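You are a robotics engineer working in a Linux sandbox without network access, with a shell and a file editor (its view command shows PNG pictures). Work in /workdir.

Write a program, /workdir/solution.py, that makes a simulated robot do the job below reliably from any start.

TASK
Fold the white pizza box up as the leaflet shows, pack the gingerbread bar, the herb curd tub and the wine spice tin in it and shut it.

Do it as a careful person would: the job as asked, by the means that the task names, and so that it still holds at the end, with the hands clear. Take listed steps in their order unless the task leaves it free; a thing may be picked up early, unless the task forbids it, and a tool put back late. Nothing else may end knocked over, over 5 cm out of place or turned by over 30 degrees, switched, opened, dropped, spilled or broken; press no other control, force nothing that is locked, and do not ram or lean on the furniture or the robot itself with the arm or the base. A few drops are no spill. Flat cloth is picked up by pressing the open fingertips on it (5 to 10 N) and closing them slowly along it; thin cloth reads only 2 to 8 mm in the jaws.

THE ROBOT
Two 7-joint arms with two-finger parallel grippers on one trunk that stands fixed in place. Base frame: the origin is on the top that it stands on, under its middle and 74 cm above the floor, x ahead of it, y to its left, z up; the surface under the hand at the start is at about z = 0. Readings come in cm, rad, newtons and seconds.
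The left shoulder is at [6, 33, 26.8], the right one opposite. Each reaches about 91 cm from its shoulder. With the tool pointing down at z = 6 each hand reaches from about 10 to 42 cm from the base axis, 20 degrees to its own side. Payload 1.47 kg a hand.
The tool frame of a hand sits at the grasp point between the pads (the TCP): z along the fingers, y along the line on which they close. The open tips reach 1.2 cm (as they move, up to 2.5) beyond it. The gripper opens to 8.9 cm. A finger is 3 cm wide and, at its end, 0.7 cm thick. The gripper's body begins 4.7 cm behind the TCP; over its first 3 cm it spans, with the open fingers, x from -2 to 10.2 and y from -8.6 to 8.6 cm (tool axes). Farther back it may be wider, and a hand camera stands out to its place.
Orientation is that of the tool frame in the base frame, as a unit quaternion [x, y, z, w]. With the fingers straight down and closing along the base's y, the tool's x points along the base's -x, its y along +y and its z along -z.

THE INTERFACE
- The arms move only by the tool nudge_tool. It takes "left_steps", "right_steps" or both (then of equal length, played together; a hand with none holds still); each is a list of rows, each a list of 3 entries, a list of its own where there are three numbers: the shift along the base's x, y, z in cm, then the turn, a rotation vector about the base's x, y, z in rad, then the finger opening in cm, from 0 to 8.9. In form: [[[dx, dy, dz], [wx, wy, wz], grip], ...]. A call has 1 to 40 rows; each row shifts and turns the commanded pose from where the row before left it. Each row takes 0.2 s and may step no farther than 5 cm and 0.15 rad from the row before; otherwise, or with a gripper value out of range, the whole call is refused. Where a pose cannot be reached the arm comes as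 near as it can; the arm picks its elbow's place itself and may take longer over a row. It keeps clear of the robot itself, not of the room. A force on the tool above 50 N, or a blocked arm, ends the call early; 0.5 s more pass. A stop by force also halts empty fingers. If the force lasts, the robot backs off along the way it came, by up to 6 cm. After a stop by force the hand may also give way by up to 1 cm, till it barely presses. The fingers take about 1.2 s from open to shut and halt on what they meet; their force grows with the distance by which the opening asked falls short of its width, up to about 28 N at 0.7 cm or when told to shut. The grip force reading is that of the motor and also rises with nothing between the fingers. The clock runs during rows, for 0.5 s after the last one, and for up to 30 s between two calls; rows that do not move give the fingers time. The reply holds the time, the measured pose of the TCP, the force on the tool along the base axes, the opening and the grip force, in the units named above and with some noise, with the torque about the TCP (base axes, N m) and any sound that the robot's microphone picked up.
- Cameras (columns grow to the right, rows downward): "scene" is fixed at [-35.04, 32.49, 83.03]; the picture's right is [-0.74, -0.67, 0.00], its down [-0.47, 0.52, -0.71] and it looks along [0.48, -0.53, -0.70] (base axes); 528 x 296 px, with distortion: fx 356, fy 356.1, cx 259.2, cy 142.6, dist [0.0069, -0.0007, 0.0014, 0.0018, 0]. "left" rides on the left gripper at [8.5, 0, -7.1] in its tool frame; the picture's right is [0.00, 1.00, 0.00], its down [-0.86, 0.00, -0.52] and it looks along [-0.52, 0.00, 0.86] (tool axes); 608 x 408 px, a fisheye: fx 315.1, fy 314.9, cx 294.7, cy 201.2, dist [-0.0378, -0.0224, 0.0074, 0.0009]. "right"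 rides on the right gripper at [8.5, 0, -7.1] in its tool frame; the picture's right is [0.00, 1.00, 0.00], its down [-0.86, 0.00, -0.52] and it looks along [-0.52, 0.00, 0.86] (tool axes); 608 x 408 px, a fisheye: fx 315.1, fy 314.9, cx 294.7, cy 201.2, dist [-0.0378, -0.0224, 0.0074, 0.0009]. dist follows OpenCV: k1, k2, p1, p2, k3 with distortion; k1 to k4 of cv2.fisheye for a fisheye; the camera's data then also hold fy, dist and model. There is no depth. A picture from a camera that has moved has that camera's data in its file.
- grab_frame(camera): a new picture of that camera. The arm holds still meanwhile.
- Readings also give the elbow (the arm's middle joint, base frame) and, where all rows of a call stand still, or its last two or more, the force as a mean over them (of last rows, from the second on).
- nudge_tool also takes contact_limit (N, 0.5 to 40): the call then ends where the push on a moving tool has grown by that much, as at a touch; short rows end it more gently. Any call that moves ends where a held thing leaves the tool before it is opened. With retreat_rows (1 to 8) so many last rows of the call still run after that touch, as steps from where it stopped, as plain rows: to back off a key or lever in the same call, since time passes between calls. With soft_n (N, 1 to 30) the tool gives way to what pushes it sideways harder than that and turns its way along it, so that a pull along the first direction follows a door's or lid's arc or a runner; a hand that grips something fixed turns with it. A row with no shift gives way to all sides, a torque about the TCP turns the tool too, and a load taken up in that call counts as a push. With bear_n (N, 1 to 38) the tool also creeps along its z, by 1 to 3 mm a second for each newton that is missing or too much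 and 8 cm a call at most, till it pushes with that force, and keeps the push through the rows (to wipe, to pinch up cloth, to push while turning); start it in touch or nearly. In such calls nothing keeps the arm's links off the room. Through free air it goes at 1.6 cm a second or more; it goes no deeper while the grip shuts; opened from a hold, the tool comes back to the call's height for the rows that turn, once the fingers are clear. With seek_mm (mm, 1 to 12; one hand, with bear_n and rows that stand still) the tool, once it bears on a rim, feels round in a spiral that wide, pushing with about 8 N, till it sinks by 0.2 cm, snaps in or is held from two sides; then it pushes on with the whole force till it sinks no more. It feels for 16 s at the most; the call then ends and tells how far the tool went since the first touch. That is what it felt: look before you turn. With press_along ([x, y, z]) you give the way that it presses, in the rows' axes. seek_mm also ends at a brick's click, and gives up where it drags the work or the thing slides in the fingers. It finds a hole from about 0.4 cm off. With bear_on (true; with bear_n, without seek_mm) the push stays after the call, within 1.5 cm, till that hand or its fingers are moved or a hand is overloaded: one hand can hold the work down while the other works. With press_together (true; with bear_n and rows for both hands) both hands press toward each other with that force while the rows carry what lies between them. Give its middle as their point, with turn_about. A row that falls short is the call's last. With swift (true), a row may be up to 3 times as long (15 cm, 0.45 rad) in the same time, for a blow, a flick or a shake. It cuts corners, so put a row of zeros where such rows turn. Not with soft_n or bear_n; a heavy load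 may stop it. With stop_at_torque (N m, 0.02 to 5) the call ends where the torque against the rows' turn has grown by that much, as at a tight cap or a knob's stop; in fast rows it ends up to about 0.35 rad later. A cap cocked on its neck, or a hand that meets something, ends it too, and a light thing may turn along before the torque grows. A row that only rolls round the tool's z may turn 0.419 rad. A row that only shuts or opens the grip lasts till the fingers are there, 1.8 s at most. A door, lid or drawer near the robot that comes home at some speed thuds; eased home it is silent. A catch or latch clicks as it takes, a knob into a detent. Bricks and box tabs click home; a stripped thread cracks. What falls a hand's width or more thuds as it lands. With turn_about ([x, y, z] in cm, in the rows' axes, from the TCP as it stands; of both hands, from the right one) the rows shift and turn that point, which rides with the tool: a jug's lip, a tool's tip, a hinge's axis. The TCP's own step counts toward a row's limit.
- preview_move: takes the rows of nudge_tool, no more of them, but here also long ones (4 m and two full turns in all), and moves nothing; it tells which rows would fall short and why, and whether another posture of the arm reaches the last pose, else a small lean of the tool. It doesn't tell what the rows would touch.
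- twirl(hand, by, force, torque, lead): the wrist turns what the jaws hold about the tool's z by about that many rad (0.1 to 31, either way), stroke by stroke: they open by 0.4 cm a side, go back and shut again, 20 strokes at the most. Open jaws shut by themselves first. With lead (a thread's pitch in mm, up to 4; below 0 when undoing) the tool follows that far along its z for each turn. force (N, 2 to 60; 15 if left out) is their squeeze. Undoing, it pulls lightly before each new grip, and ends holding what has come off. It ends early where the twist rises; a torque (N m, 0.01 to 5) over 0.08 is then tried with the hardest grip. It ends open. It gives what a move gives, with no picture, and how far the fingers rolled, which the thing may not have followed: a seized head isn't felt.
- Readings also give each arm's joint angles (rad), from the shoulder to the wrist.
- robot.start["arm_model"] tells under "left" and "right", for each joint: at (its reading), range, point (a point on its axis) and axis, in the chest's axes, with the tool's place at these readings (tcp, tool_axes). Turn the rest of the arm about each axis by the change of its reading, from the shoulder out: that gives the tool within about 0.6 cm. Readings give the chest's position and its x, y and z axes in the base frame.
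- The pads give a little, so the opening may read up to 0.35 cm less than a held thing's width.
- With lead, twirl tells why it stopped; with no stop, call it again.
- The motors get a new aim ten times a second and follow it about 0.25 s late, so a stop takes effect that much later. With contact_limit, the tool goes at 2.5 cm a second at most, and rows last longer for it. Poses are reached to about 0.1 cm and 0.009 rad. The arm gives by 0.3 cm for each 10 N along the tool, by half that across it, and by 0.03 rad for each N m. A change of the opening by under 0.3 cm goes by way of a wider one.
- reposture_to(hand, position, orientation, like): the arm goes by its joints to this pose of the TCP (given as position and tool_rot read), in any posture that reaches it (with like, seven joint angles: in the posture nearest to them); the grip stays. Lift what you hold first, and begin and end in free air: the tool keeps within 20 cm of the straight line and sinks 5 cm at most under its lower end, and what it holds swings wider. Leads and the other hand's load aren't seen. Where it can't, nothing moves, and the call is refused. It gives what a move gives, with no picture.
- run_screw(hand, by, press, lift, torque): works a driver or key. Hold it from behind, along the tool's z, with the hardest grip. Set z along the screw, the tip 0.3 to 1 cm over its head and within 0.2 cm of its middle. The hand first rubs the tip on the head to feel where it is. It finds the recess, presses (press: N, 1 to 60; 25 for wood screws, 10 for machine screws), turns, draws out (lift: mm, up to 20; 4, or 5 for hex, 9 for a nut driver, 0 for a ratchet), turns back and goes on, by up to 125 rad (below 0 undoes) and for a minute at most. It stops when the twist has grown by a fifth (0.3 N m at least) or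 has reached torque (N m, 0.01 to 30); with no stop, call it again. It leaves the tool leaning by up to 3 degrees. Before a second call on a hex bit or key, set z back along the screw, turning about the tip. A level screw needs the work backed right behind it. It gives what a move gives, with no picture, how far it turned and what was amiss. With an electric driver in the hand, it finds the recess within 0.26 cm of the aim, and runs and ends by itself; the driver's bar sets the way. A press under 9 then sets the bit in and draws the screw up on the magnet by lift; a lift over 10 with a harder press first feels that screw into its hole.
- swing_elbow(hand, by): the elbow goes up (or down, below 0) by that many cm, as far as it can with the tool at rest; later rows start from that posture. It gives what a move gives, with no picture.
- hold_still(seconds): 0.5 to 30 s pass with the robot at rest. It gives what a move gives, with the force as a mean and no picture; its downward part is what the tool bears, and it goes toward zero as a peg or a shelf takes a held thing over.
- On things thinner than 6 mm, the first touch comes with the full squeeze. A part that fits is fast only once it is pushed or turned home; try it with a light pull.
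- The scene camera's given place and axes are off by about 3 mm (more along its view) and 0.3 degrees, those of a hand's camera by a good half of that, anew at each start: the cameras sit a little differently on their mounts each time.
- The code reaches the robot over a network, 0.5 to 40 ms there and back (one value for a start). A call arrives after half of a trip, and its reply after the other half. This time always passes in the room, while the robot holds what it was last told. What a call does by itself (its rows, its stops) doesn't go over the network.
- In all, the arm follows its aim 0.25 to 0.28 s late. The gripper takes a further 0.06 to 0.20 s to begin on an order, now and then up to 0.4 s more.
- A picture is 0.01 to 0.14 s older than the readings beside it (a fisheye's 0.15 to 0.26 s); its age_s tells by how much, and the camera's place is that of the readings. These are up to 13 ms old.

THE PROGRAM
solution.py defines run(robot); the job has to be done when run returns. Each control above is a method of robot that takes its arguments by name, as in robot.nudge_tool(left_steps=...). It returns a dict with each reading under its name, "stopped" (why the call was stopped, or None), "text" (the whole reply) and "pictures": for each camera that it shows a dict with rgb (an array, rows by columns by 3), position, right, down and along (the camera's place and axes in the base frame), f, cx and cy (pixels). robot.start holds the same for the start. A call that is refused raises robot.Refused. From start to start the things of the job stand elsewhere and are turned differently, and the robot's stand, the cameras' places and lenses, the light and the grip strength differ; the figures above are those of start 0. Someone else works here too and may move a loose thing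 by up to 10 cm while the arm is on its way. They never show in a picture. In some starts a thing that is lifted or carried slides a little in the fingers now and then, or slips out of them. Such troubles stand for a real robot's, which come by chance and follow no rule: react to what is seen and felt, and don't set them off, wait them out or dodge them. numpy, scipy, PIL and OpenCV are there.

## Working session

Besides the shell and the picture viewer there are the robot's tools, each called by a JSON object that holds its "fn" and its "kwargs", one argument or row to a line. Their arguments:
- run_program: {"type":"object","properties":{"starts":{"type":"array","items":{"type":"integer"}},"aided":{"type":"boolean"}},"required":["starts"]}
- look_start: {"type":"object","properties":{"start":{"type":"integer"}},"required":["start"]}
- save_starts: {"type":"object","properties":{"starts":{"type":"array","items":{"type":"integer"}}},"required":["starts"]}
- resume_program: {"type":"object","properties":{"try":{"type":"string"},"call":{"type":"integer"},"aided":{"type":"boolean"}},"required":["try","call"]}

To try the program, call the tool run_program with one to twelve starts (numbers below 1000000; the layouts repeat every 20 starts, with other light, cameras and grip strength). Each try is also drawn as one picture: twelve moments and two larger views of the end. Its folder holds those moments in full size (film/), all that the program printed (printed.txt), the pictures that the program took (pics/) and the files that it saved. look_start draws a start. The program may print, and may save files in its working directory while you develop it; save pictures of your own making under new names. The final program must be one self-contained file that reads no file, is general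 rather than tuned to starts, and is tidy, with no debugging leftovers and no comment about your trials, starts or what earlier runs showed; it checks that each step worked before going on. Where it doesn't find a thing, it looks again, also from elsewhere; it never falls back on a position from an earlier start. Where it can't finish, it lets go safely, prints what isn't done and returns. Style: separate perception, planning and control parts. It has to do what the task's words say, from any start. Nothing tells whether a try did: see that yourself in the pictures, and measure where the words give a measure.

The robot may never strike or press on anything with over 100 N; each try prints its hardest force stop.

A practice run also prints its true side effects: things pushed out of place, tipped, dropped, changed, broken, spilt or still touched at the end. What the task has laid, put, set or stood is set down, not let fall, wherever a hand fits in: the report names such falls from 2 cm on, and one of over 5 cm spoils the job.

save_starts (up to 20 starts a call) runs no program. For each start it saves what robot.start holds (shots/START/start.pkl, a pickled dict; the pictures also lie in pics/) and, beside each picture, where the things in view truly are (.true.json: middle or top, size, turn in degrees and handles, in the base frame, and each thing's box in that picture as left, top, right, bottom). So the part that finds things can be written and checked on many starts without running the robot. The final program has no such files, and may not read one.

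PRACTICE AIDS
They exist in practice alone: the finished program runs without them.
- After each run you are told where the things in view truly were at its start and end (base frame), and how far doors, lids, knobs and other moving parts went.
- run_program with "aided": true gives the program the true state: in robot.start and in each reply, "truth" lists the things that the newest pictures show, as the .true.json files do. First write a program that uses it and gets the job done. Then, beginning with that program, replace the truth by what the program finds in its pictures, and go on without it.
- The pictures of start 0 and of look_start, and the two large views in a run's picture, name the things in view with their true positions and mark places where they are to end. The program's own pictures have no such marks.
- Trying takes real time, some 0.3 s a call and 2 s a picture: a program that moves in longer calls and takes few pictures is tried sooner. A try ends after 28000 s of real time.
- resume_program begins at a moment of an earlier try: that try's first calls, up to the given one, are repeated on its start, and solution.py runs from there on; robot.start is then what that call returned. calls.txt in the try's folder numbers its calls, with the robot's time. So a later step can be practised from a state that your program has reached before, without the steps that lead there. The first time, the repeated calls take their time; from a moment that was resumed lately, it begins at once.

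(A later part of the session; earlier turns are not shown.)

View /workdir/tmp/a.png

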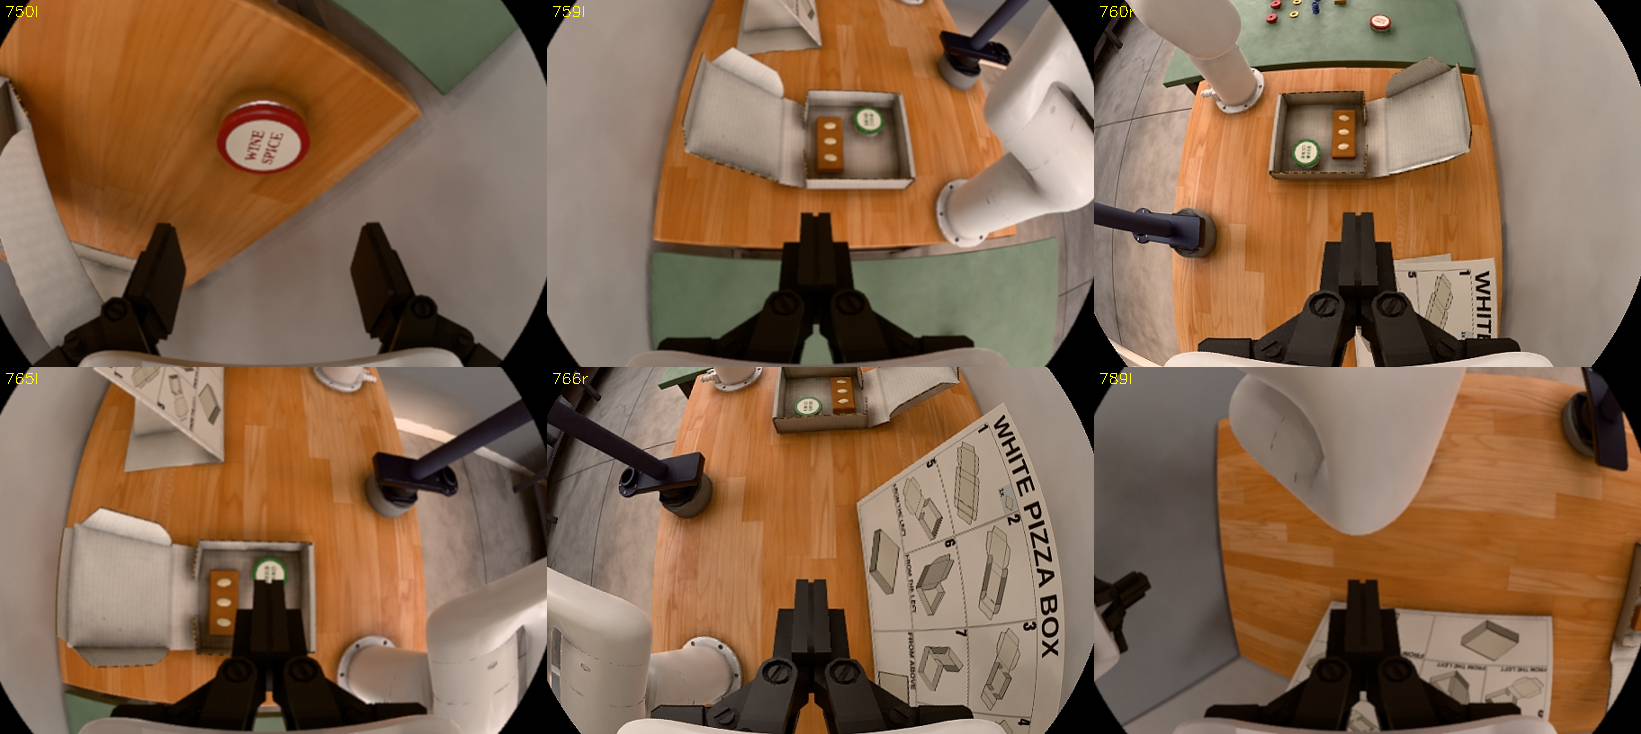

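```bash
cd /workdir; wc -l src/*; ls runs 2>/dev/null | tail -20; ls
```

```text
   135 src/00_geometry.py
   136 src/10_robot_model.py
   295 src/20_world_model.py
   307 src/30_perception.py
   524 src/40_motions.py
   494 src/50_planner.py
   512 src/60_control.py
   238 src/70_job.py
  2641 total
072_start25
072_start28
072_start29
072_start31
072_start33
072_start35
072_start36
072_start39
073_start102
073_start104
073_start106
073_start107
073_start108
073_start110
073_start112
073_start113
073_start114
073_start115
073_start117
073_start118
__pycache__
dev
pics
runs
shots
solution.py
src
start0
tmp
```

```bash
cd /workdir; cat src/60_control.py
```

```text
# ======================================================================================
# Control
# ======================================================================================

GIVE = 0.07  # cm that an arm yields sideways for each newton


class Slipped(Trouble):
    """What a hand carried has left its fingers."""


class Hands:
    """Sends paths to the robot and keeps its latest readings and commanded poses."""

    ROWS_PER_CALL = 40

    def __init__(self, robot):
        self.robot = robot
        self.reading = robot.start
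        self.aim = {hand: Way(self.pose(hand), self.width(hand)) for hand in HANDS}
        self.carrying = None
        self.clicks = 0

    def pose(self, hand):
        rotation = Rotation.from_quat(self.reading[hand + "_tool_rot"]).as_matrix()
        return pose(rotation, self.reading[hand + "_position"])

    def joints(self, hand):
        return np.array(self.reading[hand + "_joint angles"])

    def force(self, hand):
        return np.array(self.reading[hand + "_ft_force"])

    def width(self, hand):
        return float(np.clip(self.reading[hand + "_width"], 0, 8.9))

    def arm(self, hand):
        return Arm(self.robot.start["arm_model"][hand], np.array(self.robot.start["chest position"]))

    def rest(self):
        """Waits until no picture can be older than the last move."""
        self.reading = self.robot.hold_still(seconds=0.5)

    def picture(self, camera):
        return self.robot.grab_frame(camera=camera)["pictures"][camera]

    def move(self, paths, step=3.0, settle=0, **options):
        """Leads one hand or both through lists of ways, in rows of at most step cm."""
        rows = self._rows(paths, step, settle)
        for _ in range(4):
            rows = self._play(rows, options)
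            if not rows:
                return
        raise Trouble("a move was stopped again and again")

    def touch(self, hand, way, force):
        """Goes toward a way until the hand meets something, and tells whether it did."""
        self._send(self._rows({hand: [way]}, 0.25, 0)[:self.ROWS_PER_CALL], contact_limit=force)
        return bool(self.reading["stopped"])

    def reposture(self, hand, joints, goal):
        """Takes a hand to a pose by its joints, and tells whether the robot could."""
        try:
            self.reading = self.robot.reposture_to(
                hand=hand, position=goal[:3, 3].tolist(), like=joints.tolist(),
                orientation=Rotation.from_matrix(goal[:3, :3]).as_quat().tolist())
        except self.robot.Refused:
            return False
        self._resync(HANDS if self.reading["stopped"] else [hand])
        if self.reading["stopped"]:
            raise Trouble(self.reading["stopped"])
        return True

    def _rows(self, paths, step, settle):
        """Cuts paths into rows, each a way for each hand, with the hands in step."""
        now, rows = {hand: self.aim[hand] for hand in paths}, []
        for index in range(max(map(len, paths.values()))):
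            goal = {hand: path[min(index, len(path) - 1)] for hand, path in paths.items()}
            gaps = [difference(now[hand].pose, goal[hand].pose) for hand in paths]
            count = int(max(max(length(d) / step, length(turn) / 0.12) for d, turn in gaps)) + 1
            poses = {hand: between(now[hand].pose, goal[hand].pose, count) for hand in paths}
            rows += [{hand: Way(poses[hand][k], goal[hand].grip) for hand in paths}
                     for k in range(count)]
            now = goal
        return rows + [now] * settle

    def _play(self, rows, options):
        """Plays rows, and returns those that are left after a harmless stop."""
        for first in range(0, len(rows), self.ROWS_PER_CALL):
            aims = dict(self.aim)
            self._send(rows[first:first + self.ROWS_PER_CALL], **options)
            stop = self.reading["stopped"]
            if not stop:
                continue
            if "held thing left" not in stop:
                raise Trouble(stop)
            if self.carrying and f"{self.carrying} hand" in stop:
                raise Slipped("the load slipped out of the fingers")
            done = re.search(r"row (\d+)", self.reading["text"])
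            rest = [{**aims, **row} for row in rows[first + (int(done[1]) - 1 if done else 0):]]
            return self._rows({hand: [way] for hand, way in rest[0].items()}, 0.5, 0) + rest[1:]
        return []

    def _send(self, rows, **options):
        steps = {}
        for hand in rows[0]:
            ways = [self.aim[hand]] + [row[hand] for row in rows]
            steps[hand + "_steps"] = [
                [part.tolist() for part in difference(a.pose, b.pose)] + [float(b.grip)]
                for a, b in zip(ways, ways[1:])]
        self.reading = self.robot.nudge_tool(**steps, **options)
        self.aim.update(rows[-1])
        self.clicks += self.reading["text"].count("click")
        short = "out of reach" in self.reading["text"] and not all(map(self._arrived, rows[0]))
        if self.reading["stopped"]:
            self._resync(HANDS)
        elif short or "bear_n" in options:
            self._resync(rows[0])
        if short:
            raise Trouble("an arm could not reach its pose")

    def _arrived(self, hand):
        offset, turn = difference(self.pose(hand), self.aim[hand].pose)
        return length(offset) < 0.5 and length(turn) < 0.05

    def _resync(self, hands):
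        for hand in hands:
            self.aim[hand] = Way(self.pose(hand), self.aim[hand].grip)


class Pilot:
    """Takes the hands through free air, one at a time."""

    HIGH = 30.0
    AHEAD = area_round(24, 0)

    def __init__(self, hands, router):
        self.hands, self.router, self.arms = hands, router, router.arms

    def balls(self, hand):
        return self.arms[hand].balls(self.hands.joints(hand), self.hands.width(hand))

    def posture(self, hand, way):
        return self.arms[hand].balls(self.arms[hand].solve(way.pose)[0], way.grip)

    def routes(self, hand, goal, obstacles):
        return self.router.routes(hand, self.hands.joints(hand), self.hands.aim[hand], goal, obstacles)

    def go(self, hand, goal, polite=True):
        """Goes to a way; if polite, the other hand is first sent off where it hinders."""
        offset, turn = difference(self.hands.aim[hand].pose, goal.pose)
        if length(offset) > 2.5 or length(turn) > 0.2:
            routes = self.routes(hand, goal, [self.balls(other(hand))])
            met = ball_gap(self.posture(hand, goal), self.balls(other(hand))) < 2
            if polite and (met or routes[0].cost > 4):
                self.make_way(other(hand), self.routes(hand, goal, [])[0].balls)
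                routes = self.routes(hand, goal, [self.balls(other(hand))])
            self._follow(hand, routes)
        self._straight(hand, goal)

    def go_both(self, goals):
        """Takes both hands to their goals, in the easier order."""
        def cost(first):
            second = other(first)
            met = penalty(ball_gap(self.posture(first, goals[first]), self.balls(second)), 2)
            return (min(met + self.routes(first, goals[first], [self.balls(second)])[0].cost, CLASH / 2)
                    + self.routes(second, goals[second], [self.posture(first, goals[first])])[0].cost)

        first = min(HANDS, key=cost)
        self.go(first, goals[first])
        self.go(other(first), goals[other(first)], False)

    def make_way(self, hand, needed):
        """Takes a hand out of the balls that the other arm needs, and keeps its eye on the box."""
        if ball_gap(self.balls(hand), needed) < 3:
            box = self.router.world.box
            self.go(hand, self.viewpoint(hand, self.AHEAD if box is None else box.corners,
                                         [needed, self.balls(other(hand))]), False)

    def make_way_for(self, hand, ways):
        self.make_way(other(hand), merged(self.router.clearance.track(hand, ways)[1]))

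    def viewpoint(self, hand, *sight):
        return self.router.viewpoint(hand, self.hands.joints(hand), *sight)

    def overlook(self, points):
        """Both hands go where they see some points from their own sides."""
        first = "left" if points[:, 1].mean() < 0 else "right"
        goal = self.viewpoint(first, points, [])
        eye = apply(goal.pose, np.array([CAMERA_MOUNT]))
        second = other(first)
        self.go_both({first: goal, second: self.viewpoint(second, points, [self.posture(first, goal)], eye)})

    def raise_hands(self):
        aims = self.hands.aim
        self.hands.move({hand: [aims[hand].at_height(max(aims[hand].pose[2, 3], self.HIGH + 3)).opened(0)]
                         for hand in HANDS})

    def _follow(self, hand, routes):
        for route in routes:
            if route.cost > 2 * CLASH:
                break
            self._straight(hand, route.lift)
            poses = [self.arms[hand].links(joints)[1] for joints in route.postures[:-1]] + [route.drop.pose]
            if self.hands.reposture(hand, route.postures[0], poses[0]):
                if len(poses) == 1 or self.hands.reposture(hand, route.postures[1], poses[1]):
                    return
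                break
        raise Trouble(f"there is no free way for the {hand} hand")

    def _straight(self, hand, goal):
        aim = self.hands.aim[hand]
        offset, turn = difference(aim.pose, goal.pose)
        if length(offset) > 0.2 or length(turn) > 0.02:
            self.hands.move({hand: [goal]})
        elif abs(aim.grip - goal.grip) > 0.1:
            self.hands.move({hand: [aim.opened(goal.grip)]})

    def let_go(self):
        """Frees both hands from whatever they touch, and draws them back along their fingers."""
        for hand in HANDS:
            way = Way(self.hands.pose(hand), self.hands.aim[hand].grip)
            if way.pose[2, 3] > self.HIGH:
                continue
            with suppress(Trouble):
                if self.hands.width(hand) > way.grip + 0.15:
                    way = way.opened(min(self.hands.width(hand) + 2, 8.9))
                    self.hands.move({hand: [way]}, settle=4)
                self.hands.move({hand: [way.backed(7)]}, step=1)


class Work:
    """The actions on the box. Each begins and ends with the hands hovering at their motions.

    An action raises Trouble where it cannot go on, and tells whether the result felt right.
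    """

    def __init__(self, hands, world):
        self.hands, self.world = hands, world

    def move(self, paths, step=3.0, settle=0, **options):
        frame = self.world.box.frame
        self.hands.move({hand: [way.carried(frame) for way in path] for hand, path in paths.items()},
                        step, settle, **options)

    def force(self, hand):
        return self.hands.force(hand) @ self.world.box.frame[:3, :3]

    def way(self, hand):
        return self.hands.aim[hand].carried(np.linalg.inv(self.world.box.frame))

    def approach(self, hand, way):
        self.move({hand: [way]}, step=0.5, contact_limit=10)

    def withdraw(self, *roles):
        self.move({hand: [motion.keys[0].opened(self.hands.aim[hand].grip)] for hand, motion in roles}, step=1.5)

    def hold(self, hand, press, force, brace=0 * Z):
        """Presses the card down; braced, the fingers lean against a push that is to come."""
        self.approach(hand, press.contact.shifted(0.5 * Z))
        inward = apply(np.linalg.inv(self.world.box.frame), self.hands.arm(hand).shoulder[None])[0]
        deeper = 0.3 * unit((inward - press.contact.pose[:3, 3]) * (1, 1, 0)) - Z
        offset = force / 45 * deeper
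        for _ in range(6):
            self.move({hand: [press.contact.shifted(offset)]}, step=0.15, settle=2)
            felt = self.force(hand)
            slack = (felt + 5 * brace) @ brace * (felt[2] > force / 2)
            if felt[2] > 0.87 * force and abs(slack) < 3:
                return
            offset = offset + np.clip((force - felt[2]) / 35, 0, 0.5) * deeper + 0.8 * GIVE * slack * brace
        if felt[2] < 0.7 * force:
            raise Trouble("the holding hand finds nothing to press on")

    def pinch(self, hand, way, thickest):
        self.approach(hand, way.opened(self.hands.aim[hand].grip))
        self.move({hand: [way]})
        if not 0.12 < self.hands.width(hand) < thickest:
            raise Trouble("the fingers did not close on the card")

    def unpinch(self, hand, opening):
        self.move({hand: [self.way(hand).opened(opening)]})

    def slide(self, slide):
        """Takes the box through the slide's places."""
        frames = on_table(slide.places)
        hand, grip = slide.cast[0]
        if isinstance(grip, SideGrip):
            self.pinch(hand, grip.grasp, 0.6)
            self.hands.move({hand: [grip.grasp.carried(frame) for frame in frames]}, step=1.5)
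            self.world.box = Box(slide.places[-1], self.world.box.angles)
            self.unpinch(hand, 3)
        else:
            self.move({hand: [press.contact.shifted(0.4 * Z)] for hand, press in slide.cast}, 0.5, contact_limit=10)
            self.move({hand: [press.contact.shifted(-0.2 * Z)] for hand, press in slide.cast}, 0.1, settle=2)
            self._drag(slide.cast, frames)
            self.world.box = Box(slide.places[-1], self.world.box.angles)
        self.hands.move({hand: [self.hands.aim[hand].shifted(7 * Z)] for hand, _ in slide.cast})

    def _drag(self, cast, frames):
        """The fingertips slip on the card, so each goes somewhat farther than its spot is to go."""
        paths = {}
        for hand, press in cast:
            ways = [press.contact.carried(frame).at_height(self.hands.aim[hand].pose[2, 3]) for frame in frames[::3]]
            offsets = [way.pose[:3, 3] - ways[0].pose[:3, 3] for way in ways]
            more = 0.08 + 0.8 / max(length(offsets[-1]), 1)
            paths[hand] = [way.shifted(more * offset) for way, offset in zip(ways[1:], offsets[1:])]
        self.hands.move(paths, 1.0, bear_n=9)

    def peel(self, worker, helper):
        hand, peel = worker
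        self.hold(*helper, 2.2 * peel.push, peel.outward)
        self.move({hand: peel.lift(*self._seat(hand, peel))})
        lifted = length(self.force(hand)) > 3
        self.move({hand: peel.leave() + peel.keys[-1:]})
        self.withdraw(helper)
        return lifted

    def _seat(self, hand, peel):
        """Feels for the pose in which the pad pushes on the edge, just off the table."""
        for lower in (0, 0.06, 0.12):
            self.approach(hand, peel.at(peel.start, 0.5, peel.grip))
            for up in np.arange(0.03, -0.6, -0.07):
                self.move({hand: [peel.at(peel.start, up, peel.grip)]}, step=0.15, settle=2)
                if self.force(hand)[2] > 1.5:
                    break
            out, up = peel.reach - 0.6 * GIVE * peel.push, up + self.force(hand)[2] / 35 - lower
            for _ in range(8):
                self.move({hand: [peel.at(out, up, peel.grip)]}, step=0.3, settle=2)
                felt = self.force(hand)
                missing = peel.push - felt @ peel.outward
                if felt[2] > 2 and missing < peel.push - 3:
                    up += (felt[2] - 0.7) / 45
                elif abs(missing) > 2:
                    out -= min(GIVE * missing, 0.6)
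                else:
                    return out, up
                if out < peel.reach - GIVE * (peel.push - missing) - 1.5:
                    break
            self.move({hand: [self.way(hand).shifted(0.6 * Z), peel.at(peel.start, 1, peel.grip)]}, step=1)
        raise Trouble("the finger does not find the edge of the card")

    def fold_side(self, worker, helper):
        hand, fold = worker
        self.hold(*helper, 31, fold.outward)
        self.approach(hand, fold.rise[0])
        self.move({hand: fold.rise}, step=0.6, settle=2)
        angle = 158
        while 2 < (felt := length(self.force(hand))) < (30 if angle < 175 else 21) and angle < 200:
            angle += np.clip(0.6 * (23 - felt), 4, 7)
            self.move({hand: [fold.face(angle)]}, step=0.2, settle=2)
        self.move({hand: [fold.face(a) for a in (160, 140, 125, 110, 95, 80)] + fold.keys[-1:]}, step=1)
        self.withdraw(helper)
        return felt > 2

    def fold_ear(self, worker, helper):
        hand, ear = worker
        self.hold(*helper, 15)
        self.approach(hand, ear.swing[0])
        self.move({hand: ear.swing}, step=1.5, settle=1)
        self.move({hand: ear.release + ear.keys[-1:]}, step=1.5)
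        self.withdraw(helper)
        return True

    def roll_front(self, worker, helper):
        hand, roll = worker
        self.hold(*helper, 32, Y)
        self.approach(hand, roll.rise[0])
        self.move({hand: roll.rise + roll.roll}, step=0.6)
        clicks, lift = self.hands.clicks, 0 * Z
        for way, most in zip(roll.shove, (26, 26, 24, 17, 17, 17)):
            self.move({hand: [way.shifted(lift)]}, step=0.3, settle=2)
            lift = lift + np.clip((self.force(hand)[2] - 4) / 40, 0, 0.15) * Z
            if self.force(hand)[1] > most:
                break
        self.move({hand: roll.leave + [roll.on_rim(0, 7)]}, step=1)
        self.move({hand: [roll.on_rim(0, 5.7), roll.on_rim(0, 4.8)]}, step=0.5, settle=2)
        self.move({hand: roll.keys[-1:]})
        self.withdraw(helper)
        return self.hands.clicks > clicks

    def lift_lid(self, worker, helper):
        (hand, grip), (holder, tray) = worker, helper
        self.pinch(holder, tray.grasp, 1.4)
        self.move({holder: [tilted(tray.grasp, tilt) for tilt in np.linspace(0, tray.TILT, 5)]}, settle=2)
        self.pinch(hand, grip.grasp, 0.6)
        lowering = stages((tray.TILT, 0, *grip.capture), (0, -0.6, *grip.stances[0]), 8)
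        self.move({holder: [tilted(tray.grasp, tilt) for tilt, *_ in lowering],
                   hand: [tilted(grip.at(stance, slack), tilt) for tilt, slack, *stance in lowering]})
        self.unpinch(holder, tray.WIDE)
        self.move({holder: [tray.above, tray.above.opened(0), tray.press.contact.backed(7)]})
        self.hold(holder, tray.press, 25)
        self._bend(hand, grip, grip.stances, 5, -0.6)
        self.withdraw((holder, tray.press))
        return True

    def raise_lid(self, worker, helper):
        """A pull keeps the lid in line with the back wall, so that it is the wall that bends."""
        return self.bend_lid(worker, helper, 6)

    def bend_lid(self, worker, helper, pull=0):
        hand, grip = worker
        self.hold(*helper, 22 + pull)
        self.pinch(hand, grip.grasp, 0.6)
        self._bend(hand, grip, [grip.capture, *grip.stances], pull, 0.0)
        self.withdraw(helper)
        return True

    def _bend(self, hand, grip, stances, pull, slack):
        """Leads the pinched flap through stances, and keeps up a pull along the lid."""
        for start, end in zip(stances, stances[1:]):
            slack += np.clip(GIVE * (pull + self.force(hand) @ slope(start[0] + start[1])), -0.8, 0.5)
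            self.move({hand: [grip.at(stance, slack) for stance in stages(start, end, 6)]}, settle=2)
            if self.hands.width(hand) < 0.12:
                raise Trouble("the flap has slipped out of the fingers")
        self.unpinch(hand, 4)
        self.move({hand: grip.keys[-1:]})

    def fold_wing(self, worker, helper):
        hand, wing = worker
        self.hold(*helper, 15)
        self.pinch(hand, wing.grasp, 0.6)
        self.move({hand: wing.roll}, settle=2)
        held = self.hands.width(hand) > 0.12
        self.move({hand: wing.release})
        self.unpinch(hand, 2.5)
        self.move({hand: wing.keys[-1:]})
        self.withdraw(helper)
        return held

    def lower_lid(self, *pegs):
        self.move({hand: [peg.beside] for hand, peg in pegs}, step=0.5, contact_limit=10)
        self.move({hand: [peg.at(peg.start)] for hand, peg in pegs}, step=0.5)
        stances = [pegs[0][1].start, *WingPeg.STANCES]
        for start, end in zip(stances, stances[1:]):
            self.move({hand: [peg.at(stance) for stance in stages(start, end, 4)] for hand, peg in pegs})
            if blocked := max(self.force(hand)[2] for hand, _ in pegs) > 12:
                break
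        self.move({hand: [peg.at(end, 9.8)] for hand, peg in pegs}, step=0.5, settle=2)
        self.move({hand: [peg.at(end, 9.8).shifted(7 * Z)] for hand, peg in pegs})
        return not blocked

    def tuck_flap(self, worker, helper):
        (hand, guide), (presser, lid) = worker, helper
        held = min(lid.ajar - 4, 22)
        self.move({presser: [lid.at(lid.ajar, 1), lid.at(held)]}, step=0.4, settle=2)
        self.approach(hand, guide.at(guide.ajar, 25, 0.6))
        self.move({hand: [guide.at(guide.ajar, droop) for droop in range(36, 103, 11)]}, step=0.5, settle=2)
        for lowest in (16, 10, 4):
            angles = lowest + vec(4, 2, 0)
            self.move({presser: [lid.at(min(ajar, held)) for ajar in angles],
                       hand: [guide.at(min(ajar + 2, guide.ajar)) for ajar in angles]}, settle=2)
            if blocked := self.force(presser)[2] > 22:
                break
        away = self.way(hand).shifted(0.6 * Z - 2 * Y)
        self.move({hand: [away, away.shifted(6.4 * Z - 3 * Y)]}, step=0.6)
        self.move({presser: lid.keys[-1:]}, step=1)
        return not blocked

    def press_lid(self, worker):
        hand, lid = worker
        for ajar in (8, 4, 1.5):
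            self.move({hand: [lid.at(ajar, 0.1)]}, step=0.5, settle=2)
            if blocked := self.force(hand)[2] > 12:
                self.world.box = self.world.box.folded({"flap": 75})
                break
        self.withdraw(worker)
        return not blocked

    def take(self, good, carry):
        """Grips a good that stands right under the open fingers."""
        hand = carry.pick.hand
        self.hands.move({hand: [carry.grasp.opened(self.hands.aim[hand].grip)]}, step=0.5, contact_limit=8)
        self.hands.move({hand: [carry.grasp.opened(0)]}, settle=2)
        if abs(self.hands.width(hand) - good.width) > 0.6:
            raise Trouble(f"the fingers did not close on the {good.name}")

    def bring(self, good, carry, confirm_goal):
        """Carries the gripped good to its goal; where it cannot be set down there, it is taken back."""
        hand = self.hands.carrying = carry.pick.hand
        try:
            self.hands.move({hand: carry.path}, step=2)
            confirm_goal()
            if not self._lower(good, hand, carry.release):
                raise Trouble(f"something is in the way of the {good.name}")
        except Trouble as trouble:
            if not isinstance(trouble, Slipped):
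                self._take_back(good, carry)
            raise
        finally:
            self.hands.carrying = None
        self._release(good, hand)

    def _lower(self, good, hand, way):
        """Lowers a good by touch, and tells whether it came down to about the height of a way."""
        self.hands.touch(hand, way.shifted(-0.3 * Z).opened(0), 3)
        if self.hands.width(hand) < good.width - 1.5:
            raise Slipped(f"the {good.name} is no longer in the fingers")
        return self.hands.pose(hand)[2, 3] < way.pose[2, 3] + 1.8

    def _release(self, good, hand):
        way = self.hands.aim[hand].opened(good.width + 0.8)
        self.hands.move({hand: [way]}, settle=2)
        self.hands.move({hand: [way.shifted(7 * Z)]}, step=1.5)

    def _take_back(self, good, carry):
        hand, points = carry.pick.hand, np.array([way.pose[:3, 3] for way in carry.path])
        reached = length((points - self.hands.pose(hand)[:3, 3])[:, :2]).argmin()
        self.hands.move({hand: [way.at_height(points[:, 2].max()) for way in carry.path[reached::-1]]}, step=2)
        self._lower(good, hand, carry.grasp)
        self._release(good, hand)
```

```bash
cd /workdir; cat src/70_job.py; cat src/20_world_model.py
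```

```text
# ======================================================================================
# The job
# ======================================================================================

class Lookout:
    """Takes pictures and keeps the world up to date with them."""

    SEARCH_SPOTS = ((24, 0), (26, 28), (26, -28), (12, 12), (12, -40), (40, 0), (40, 40), (40, -45))

    def __init__(self, hands, pilot, world):
        self.hands, self.pilot, self.world = hands, pilot, world

    def views(self, pictures):
        parts = [self.pilot.balls(hand) for hand in HANDS] + [self.world.room.stand_balls()]
        centres, radii = (np.concatenate(part) for part in zip(*parts))
        return [View(picture, (centres, radii + 0.4)) for picture in pictures]

    def snap(self, cameras):
        self.hands.rest()
        return self.views([self.hands.picture(camera) for camera in cameras])

    def view_from_above(self, points):
        with suppress(Trouble):
            self.pilot.overlook(points)
        return self.snap([*HANDS, "scene"])

    def survey(self):
        """Finds the table, the leaflet, the flat blank and the goods."""
        world, room = self.world, self.world.room
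        first = self.views(self.hands.robot.start["pictures"].values())
        room.table = find_table(first)
        self.pilot.raise_hands()
        views = []
        for offset in (0 * X, 6 * X + 10 * Y, 6 * X - 10 * Y):
            views += self.view_from_above(Pilot.AHEAD + offset)
            room.table = find_table(first + views)
            room.leaflet = find_leaflet(views, room)
            if room.leaflet is not None:
                break
        else:
            raise Trouble("the leaflet is not to be seen")
        self.spot_goods(views)
        flat = Box(np.zeros(3), dict.fromkeys(PANELS, 0.0))
        world.box = find_box(views, room, flat, world.clutter())
        self.inspect()
        self.search()

    def inspect(self, outcomes=({},), doubts=()):
        """Measures the box from above; it may have any of the folds in outcomes."""
        world, room = self.world, self.world.room
        guesses = [world.box.folded(outcome) for outcome in outcomes]
        for offset in (0 * X, 6 * X + 6 * Y, -6 * Y):
            views = self.view_from_above(guesses[0].corners + offset)
            self.spot_goods(views)
            measure = partial(measure_box, views, room, doubts=dict(doubts), masked=world.clutter())
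            box = measure(guesses) or measure([find_box(views, room, guess, world.clutter()) for guess in guesses])
            if box:
                world.box = box.settled()
                return
        raise Trouble("the box does not look as it should")

    def confirm_box(self):
        """Makes sure, with the hands over it, that the box has stayed where it was."""
        world = self.world
        fit = BoxFit(self.snap([*HANDS, "scene"]), world.room, [world.box], world.clutter())
        offset = fit.best([world.box], {}).place - world.box.place
        if length(offset[:2]) > 1.0 or abs(wrap(offset[2])) > 3:
            raise Trouble("the box has been moved")

    def confirm_good(self, hand, good):
        """Measures a good from the hand over it, and makes sure that it has stayed where it was."""
        last = self.world.loose[good]
        place = find_good(self.snap([hand]), self.world.room, good, last, 4)
        if place is None or length((place - last)[:2]) > 2 or abs(wrap(2 * (place - last)[2])) > 30:
            del self.world.loose[good]
            raise Trouble(f"the {good.name} has been moved")
        self.world.loose[good] = np.r_[place[:2], last[2] + wrap(2 * (place - last)[2]) / 2]

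    def confirm_release(self, hand, good, goal, floor):
        """Measures a good from the hand that has just set it down."""
        place = find_good(self.snap([hand]), self.world.room, good, goal, 4, floor)
        if place is not None:
            self.world.loose[good] = place

    def spot_goods(self, views):
        for good in self.world.unpacked():
            last = self.world.loose.get(good)
            place = find_good(views, self.world.room, good, last, np.inf if last is None else 13)
            if place is not None and (last is None or length((place - last)[:2]) > 1):
                self.world.loose[good] = place

    def search(self):
        """Looks all over the table for the goods whose places are not known."""
        spots = iter(self.SEARCH_SPOTS)
        while missing := [good for good in self.world.unpacked() if good not in self.world.loose]:
            if (spot := next(spots, None)) is None:
                raise Trouble(f"the {missing[0].name} is not to be found")
            with suppress(Trouble):
                self.spot_goods(self.view_from_above(area_round(*spot)))


class Job:
    """Does the leaflet's tasks in their order, and packs the goods before the lid is shut."""

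    TRIES = 8

    def __init__(self, robot):
        self.hands = Hands(robot)
        arms = {hand: self.hands.arm(hand) for hand in HANDS}
        self.world = World(Room([arm.shoulder for arm in arms.values()]))
        clearance = Clearance(self.world, arms)
        self.stager, self.router = Stager(clearance), Router(clearance)
        self.pilot, self.work = Pilot(self.hands, self.router), Work(self.hands, self.world)
        self.lookout = Lookout(self.hands, self.pilot, self.world)
        self.tasks = FOLDING + CLOSING

    def undone(self):
        return ([task.name for task in self.tasks if task in FOLDING]
                + [f"packing the {good.name}" for good in self.world.unpacked()]
                + [task.name for task in self.tasks if task in CLOSING])

    def run(self):
        while self.tasks:
            if self.tasks[0] in CLOSING and self.world.unpacked():
                self.pack(self.world.unpacked()[0])
            else:
                self.achieve(self.tasks[0])
                self.tasks.pop(0)

    def achieve(self, task):
        for _ in range(self.TRIES):
            step = task.next_step(self.world.box)
            later = foreseen(self.world.box.folded(step.outcomes[0]), self.tasks)
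            felt_right = self.attempt(step, later)
            if felt_right and task.done(self.world.box):
                return
        raise Trouble(f"{task.name} does not succeed")

    def attempt(self, step, later):
        """Does a step and looks at the result; tells whether it felt right."""
        outcomes, doubts, felt_right = [{}], {}, False
        with self.recovering(step):
            cast = self.stage(step, later).cast
            self.hover(cast)
            outcomes, doubts = step.outcomes, step.doubts
            felt_right = getattr(self.work, step.action)(*cast)
        self.look(outcomes, doubts)
        return felt_right

    @contextmanager
    def recovering(self, step):
        try:
            yield
        except Trouble as trouble:
            print(f"Could not {step.name}, as {trouble}.")
            self.stager.failed(step, {hand: self.hands.pose(hand) for hand in HANDS})
            self.pilot.let_go()

    def look(self, *expected):
        self.lookout.inspect(*expected)
        self.lookout.search()

    def stage(self, step, later, *toll):
        """Clears the goods away and slides the box until a step can be done, and gives its plan."""
        slides, hoped = 0, np.inf
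        for _ in range(9):
            plan = self.stager.plan(step, later, slides == 0, *toll)
            if plan.cost > hoped and slides < 4:
                plan = self.stager.plan(step, later, True, *toll)
            if plan.cost > 2 * CLASH:
                break
            if plan.in_the_way:
                self.transfer(plan.in_the_way[0], partial(self.router.parking, needed=plan.balls))
            elif plan.slide:
                self.hover(plan.slide.cast, plan.slide.places[::2])
                self.work.slide(plan.slide)
                slides, hoped = slides + 1, min(plan.cost - plan.slide.cost + 3, CLASH)
            else:
                return plan
            self.look()
        raise Trouble("there is no room for it")

    def hover(self, cast, places=None):
        """Takes the hands to their motions; a hand that has none keeps clear at all the places."""
        box = self.world.box
        goals = {hand: motion.keys[0].carried(box.frame) for hand, motion in cast}
        if len(cast) == 2:
            self.pilot.go_both(goals)
        else:
            (hand, motion), = cast
            frames = on_table([box.place] if places is None else places)
            self.pilot.make_way_for(hand, [way.carried(frame) for frame in frames for way in motion.trail])
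            self.pilot.go(hand, goals[hand])
        self.lookout.confirm_box()

    def pack(self, good):
        world, router, step = self.world, self.router, berth_step(good)
        for _ in range(self.TRIES):
            with self.recovering(step):
                self.stage(step, foreseen(world.box, self.tasks), partial(router.awkwardness, good))
                self.transfer(good, router.packing)
            self.look()
            place = world.box.from_base(world.loose[good])
            if lies_well(good, place, [each for each in world.unpacked() if each is not good]):
                del world.loose[good]
                world.packed[good] = place
                return
        raise Trouble(f"the {good.name} does not get into the box")

    def transfer(self, good, plan_carry):
        """Carries a good as planned from its picks, after a close look at it."""
        pilot = self.pilot
        carry = plan_carry(good, self.router.picks(good))
        if carry.cost > 2 * CLASH:
            raise Trouble(f"there is no room to carry the {good.name}")
        hand = carry.pick.hand
        pilot.make_way_for(hand, [carry.hover, *carry.path[::2], carry.release.shifted(7 * Z)])
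        pilot.go(hand, carry.hover)
        self.lookout.confirm_box()
        self.lookout.confirm_good(hand, good)
        carry = self.router.carry(good, carry.pick, carry.goal, carry.floor)
        pilot.go(hand, carry.hover)
        del self.world.loose[good]
        self.work.take(good, carry)
        self.work.bring(good, carry, self.lookout.confirm_box if carry.floor else lambda: None)
        self.lookout.confirm_release(hand, good, carry.goal, carry.floor)


def run(robot):
    job = Job(robot)
    try:
        job.lookout.survey()
        job.run()
    except (Trouble, robot.Refused) as trouble:
        print(f"Stopped, as {trouble}. Not done: {', '.join(job.undone())}.")
        job.pilot.let_go()


# ======================================================================================
# Models: the box, the goods and the room
# ======================================================================================

CARD = 0.3
WALL = 4.85
LID = 16.25
SIDE_X = 8.1
EAR_Y = 8.35
END_Y = 8.65
WING_X = 7.75

FRONT = ("front wall", "wall top", "inner wall")
LID_CHAIN = ("back wall", "lid", "flap")

Panel = namedtuple("Panel", "parent hinge outward outlines")


def side_of(sx):
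    return "left side" if sx < 0 else "right side"


def ear_of(sx, sy):
    return f"{'left' if sx < 0 else 'right'} {'front' if sy < 0 else 'back'} ear"


def wing_of(sx):
    return "left wing" if sx < 0 else "right wing"


def blank():
    """The panels of the flat blank, parents first, each made of convex outlines."""
    def strip(y0, half0, y1, half1):
        return [(-half0, y0), (half0, y0), (half1, y1), (-half1, y1)]

    def mirrored(outline, sx, sy=1):
        return [(sx * x, sy * y) for x, y in outline]

    side = [(SIDE_X, -EAR_Y), (12.95, -EAR_Y), (12.95, EAR_Y), (SIDE_X, EAR_Y)]
    ears = {sy: [(8.4, EAR_Y), (12.8, EAR_Y), (12.8, end - 2), (11.8, end), (8.4, end)]
            for sy, end in ((-1, 14.4), (1, 13.8))}
    tab = [(2.6, -18.8), (6.2, -18.8), (5.9, -19.1), (2.9, -19.1)]
    wing = [(WING_X, 13.9), (9.6, 15), (10.9, 16.7), (11.7, 18.8), (11.7, 27.7), (WING_X, 29.05)]
    panels = {
        "base": Panel(None, 0 * Y, Y, [strip(-END_Y, 8.15, END_Y, 8.15)]),
        "front wall": Panel("base", -END_Y * Y, -Y, [strip(-END_Y, 8.3, -13.5, 8.3)]),
        "wall top": Panel("front wall", -13.5 * Y, -Y, [strip(-13.5, 8.3, -14.2, 7.8)]),
        "inner wall": Panel("wall top", -14.2 * Y, -Y,
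                            [strip(-14.2, 7.8, -18.8, 7.5), tab, mirrored(tab, -1)]),
        "back wall": Panel("base", END_Y * Y, Y, [strip(END_Y, 8.2, 13.5, 8.2)]),
        "lid": Panel("back wall", 13.5 * Y, Y, [strip(13.5, WING_X, 29.75, WING_X)]),
        "flap": Panel("lid", 29.75 * Y, Y, [strip(29.75, 7.25, 33.8, 6.05)])}
    for sx in SIGNS:
        panels[side_of(sx)] = Panel("base", sx * SIDE_X * X, sx * X, [mirrored(side, sx)])
        panels[wing_of(sx)] = Panel("lid", sx * WING_X * X, sx * X, [mirrored(wing, sx)])
        for sy in SIGNS:
            panels[ear_of(sx, sy)] = Panel(side_of(sx), sy * EAR_Y * Y, sy * Y, [mirrored(ears[sy], sx, sy)])
    return panels


PANELS = blank()
SLABS = [(name, np.array([(x, y, z) for x, y in outline for z in (0, CARD)]))
         for name, panel in PANELS.items() for outline in panel.outlines]


def edge_pieces(panel):
    """Both ends of pieces of about 1 cm along the edges of a panel, but for its own hinge."""
    ring, pieces = np.array([(x, y, CARD / 2) for x, y in panel.outlines[0]]), []
    for a, b in zip(ring, np.roll(ring, -1, 0)):
        if panel.parent is None or np.abs((np.array([a, b]) - panel.hinge) @ panel.outward).max() > 0.1:
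            marks = np.linspace(a, b, round(length(b - a)) + 1)
            pieces += zip(marks, marks[1:])
    return np.swapaxes(pieces, 0, 1)


EDGES = {name: edge_pieces(panel) for name, panel in PANELS.items()}
BOUNDS = np.array([(np.min(panel.outlines[0], 0), np.max(panel.outlines[0], 0)) for panel in PANELS.values()])
FOLD_AXES = {name: np.cross(panel.outward, Z) for name, panel in PANELS.items()}


class Box(namedtuple("Box", "place angles")):
    """Where the box is (x, y, yaw), and how far each panel is folded against its parent."""

    @property
    def frame(self):
        return on_table(self.place)

    @property
    def corners(self):
        """Some points that span the box, in the base frame."""
        return np.concatenate([solid[::4] for solid in self.solids()])

    @property
    def stance(self):
        return tuple(self.angles[name] for name in LID_CHAIN)

    @property
    def ajar(self):
        return 180 - sum(self.stance[:2])

    def to_base(self, place):
        return self.place + spin(Z, self.place[2]) @ place

    def from_base(self, place):
        return (place - self.place) @ spin(Z, self.place[2])

    def height_of(self, name):
        """How high the underside of a panel reaches."""
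        corners = np.concatenate([corners[::2] for each, corners in SLABS if each == name])
        return apply(self.panel_frames()[name], corners)[:, 2].max()

    @property
    def locked(self):
        return sum(map(self.angles.get, FRONT)) > 245

    def settled(self):
        """Squares the folds that others hold in place.

        The front wall in its slots holds the sides, and a steep flap under a shut lid is inside.
        """
        if not self.locked:
            return self
        held = [name for sx in SIGNS for name in (side_of(sx), ear_of(sx, -1))]
        if self.ajar < 5 and self.angles["flap"] > 55:
            held.append("flap")
        return self.folded({**dict.fromkeys(held, 90), **dict(zip(FRONT, (90, 82, 97)))})

    def folded(self, angles):
        return Box(self.place, {**self.angles, **angles})

    def panel_frames(self):
        """For each panel, the pose that takes it from the flat blank into the box frame."""
        frames = {None: np.eye(4)}
        for name, panel in PANELS.items():
            frames[name] = frames[panel.parent]
            if self.angles[name]:
                frames[name] = frames[name] @ turn_about(panel.hinge + CARD / 2 * Z,
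                                                         FOLD_AXES[name], self.angles[name])
        return frames

    def solids(self):
        """The corners of each convex piece of card, in the base frame."""
        frame, frames = self.frame, self.panel_frames()
        return [apply(frame @ frames[name], corners) for name, corners in SLABS]

    def outline(self):
        """Points along the edges of all panels, in the box frame."""
        frames, points = self.panel_frames(), []
        for name, corners in SLABS:
            ring = apply(frames[name], corners[::2])
            for a, b in zip(ring, np.roll(ring, -1, 0)):
                points += stages(a, b, int(length(b - a) / 4) + 1)
        return np.unique(np.round(points, 1), axis=0)

    def edges_from(self, eye):
        """The ends of the pieces of all edges in the base frame, and whether an eye sees each."""
        frames = self.frame @ np.array([frame for name, frame in self.panel_frames().items() if name])
        ends = np.concatenate([apply(frame, EDGES[name]) for name, frame in zip(PANELS, frames)], 1)
        local = apply(np.linalg.inv(frames), np.vstack([eye, ends.mean(0)])) - CARD / 2 * Z
        eyes, points = local[:, :1], local[:, 1:]
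        share = points[..., 2:] / (points - eyes + 1e-9)[..., 2:]
        crossing = (points + share * (eyes - points))[..., :2]
        hidden = (share > 0.008) & (share < 1) & (crossing > BOUNDS[:, :1] + 0.1) & (crossing < BOUNDS[:, 1:] - 0.1)
        return ends, ~hidden.all(-1).any(0)

    def gap(self, points, ignored=()):
        """The distance of points in the box frame from the nearest panel that is off the table."""
        frames, gaps = self.panel_frames(), [np.full(points.shape[:-1], 99.0)]
        for name, corners in SLABS:
            if name not in ignored and apply(frames[name], corners)[:, 2].max() > 1:
                local = apply(np.linalg.inv(frames[name]), points)
                gaps.append(length(local - np.clip(local, corners.min(0), corners.max(0))))
        return np.min(gaps, 0)


Good = namedtuple("Good", "name length width height grasp_height berth")

BAR = Good("gingerbread bar", 10.0, 4.5, 2.0, 0.5, (0, 4.7, 0))
TUB = Good("herb curd tub", 5.5, 5.5, 2.5, 0.8, (3.3, -2.3, 0))
TIN = Good("wine spice tin", 5.3, 5.3, 2.2, 0.7, (-3.3, -2.3, 0))
GOODS = (BAR, TUB, TIN)


def good_balls(good, place):
    """Centres and radii of balls that cover a good at a place."""
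    ends = np.linspace(-1, 1, 3)[:, None] * (good.length - good.width) / 2
    return apply(on_table(place), ends * X + good.height / 2 * Z), np.full(3, good.width / 2 + 0.2)


def good_rim(good):
    """Points round the underside of a good, in its own frame."""
    if good is BAR:
        return grid(np.linspace(-0.5, 0.5, 5) * good.length, (-good.width / 2, good.width / 2), [0])
    return np.array([heading(angle) for angle in range(0, 360, 45)]) * good.width / 2


def cylinder_gap(points, centre, radius, top):
    out = np.hypot(points[..., 0] - centre[0], points[..., 1] - centre[1]) - radius
    return np.hypot(np.maximum(out, 0), np.maximum(points[..., 2] - top, 0)) + np.minimum(
        np.maximum(out, points[..., 2] - top), 0)


class Room:
    """The table with the walls behind it and to its right, the leaflet and the robot's stand."""

    LEAFLET_HALF_WIDTH = 21.0
    LEAFLET_PROFILE = ((3.85, 26.5), (-9.65, 0), (9.65, 0))

    def __init__(self, shoulders):
        self.shoulders = shoulders
        self.table = None
        self.leaflet = None

    def on_top(self, points, margin=0.0):
        low, high = self.table
        return ((points[..., :2] > low + margin) & (points[..., :2] < high - margin)).all(-1)

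    @classmethod
    def leaflet_sheets(cls, place):
        """The corners of the leaflet's printed face and of the foot that it stands on."""
        edges = [[(s * cls.LEAFLET_HALF_WIDTH, y, z) for s in SIGNS] for y, z in cls.LEAFLET_PROFILE]
        return [apply(on_table(place), np.array(a + b)) for a, b in zip(edges, edges[1:])]

    def leaflet_gap(self, points):
        """The distance from the leaflet; until that is found, from wherever it may stand."""
        (ridge, top), (front, _), (rear, _) = self.LEAFLET_PROFILE
        above = points[..., 2] - top
        if self.leaflet is None:
            return np.maximum(above, self.table[1][0] / 3 - points[..., 0])
        local = apply(np.linalg.inv(on_table(self.leaflet)), points)
        face = (local - front * Y) @ unit(vec(0, -top, ridge - front))
        across = np.maximum(np.maximum(face, above), local[..., 1] - rear)
        beside = np.abs(local[..., 0]) - self.LEAFLET_HALF_WIDTH
        return np.where((across > 0) & (beside > 0), np.hypot(across, beside),
                        np.maximum(across, beside))

    def wall_gap(self, points):
        low, high = self.table
        return np.minimum(high[0] - points[..., 0], points[..., 1] - low[1])

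    @staticmethod
    def mast_gap(points):
        bracket = length(points - np.clip(points, (-13, -2.7, 7), (7, 2.7, 11.8)))
        return np.minimum(bracket, np.minimum(cylinder_gap(points, (0, 0), 4.8, 7),
                                              cylinder_gap(points, (0, 0), 2.2, 150)))

    def pedestal_gap(self, points):
        return np.minimum(*(cylinder_gap(points, shoulder, 6.5, shoulder[2] + 5)
                            for shoulder in self.shoulders))

    def stand_balls(self):
        """Centres and radii of balls that cover the mast and the pedestals of the arms."""
        balls = [(0, 0, z, 5.8) for z in (1, 5)] + [(x, 0, 9.5, 3.6) for x in range(-10, 6, 3)]
        balls += [(0, 0, z, 2.8) for z in range(12, 90, 3)]
        balls += [(x, y, z, 7.4) for x, y, _ in self.shoulders for z in range(0, 32, 5)]
        return np.array(balls)[:, :3], np.array(balls)[:, 3]


class World:
    """All that is known of the things.

    The places of loose goods are in the base frame, and those of packed goods in the box frame.
    """

    def __init__(self, room):
        self.room = room
        self.box = None
        self.loose = {}
        self.packed = {}

    def goods(self, but=None):
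        return [(good, place) for good, place in self.loose.items() if good is not but]

    @contextmanager
    def supposing(self, **changes):
        known = dict(vars(self))
        vars(self).update(changes)
        try:
            yield
        finally:

    def unpacked(self):
        return [good for good in GOODS if good not in self.packed]

    def clutter(self):
        """The solids that hide the table or the box in pictures, or could be taken for the box."""
        solids = self.room.leaflet_sheets(self.room.leaflet)
        packed = [(good, self.box.to_base(place)) for good, place in self.packed.items()]
        for good, place in self.goods() + packed:
            rim = 1.1 * good_rim(good)
            solids.append(apply(on_table(place), np.vstack([rim, rim + (good.height + CARD) * Z])))
        return solids
```

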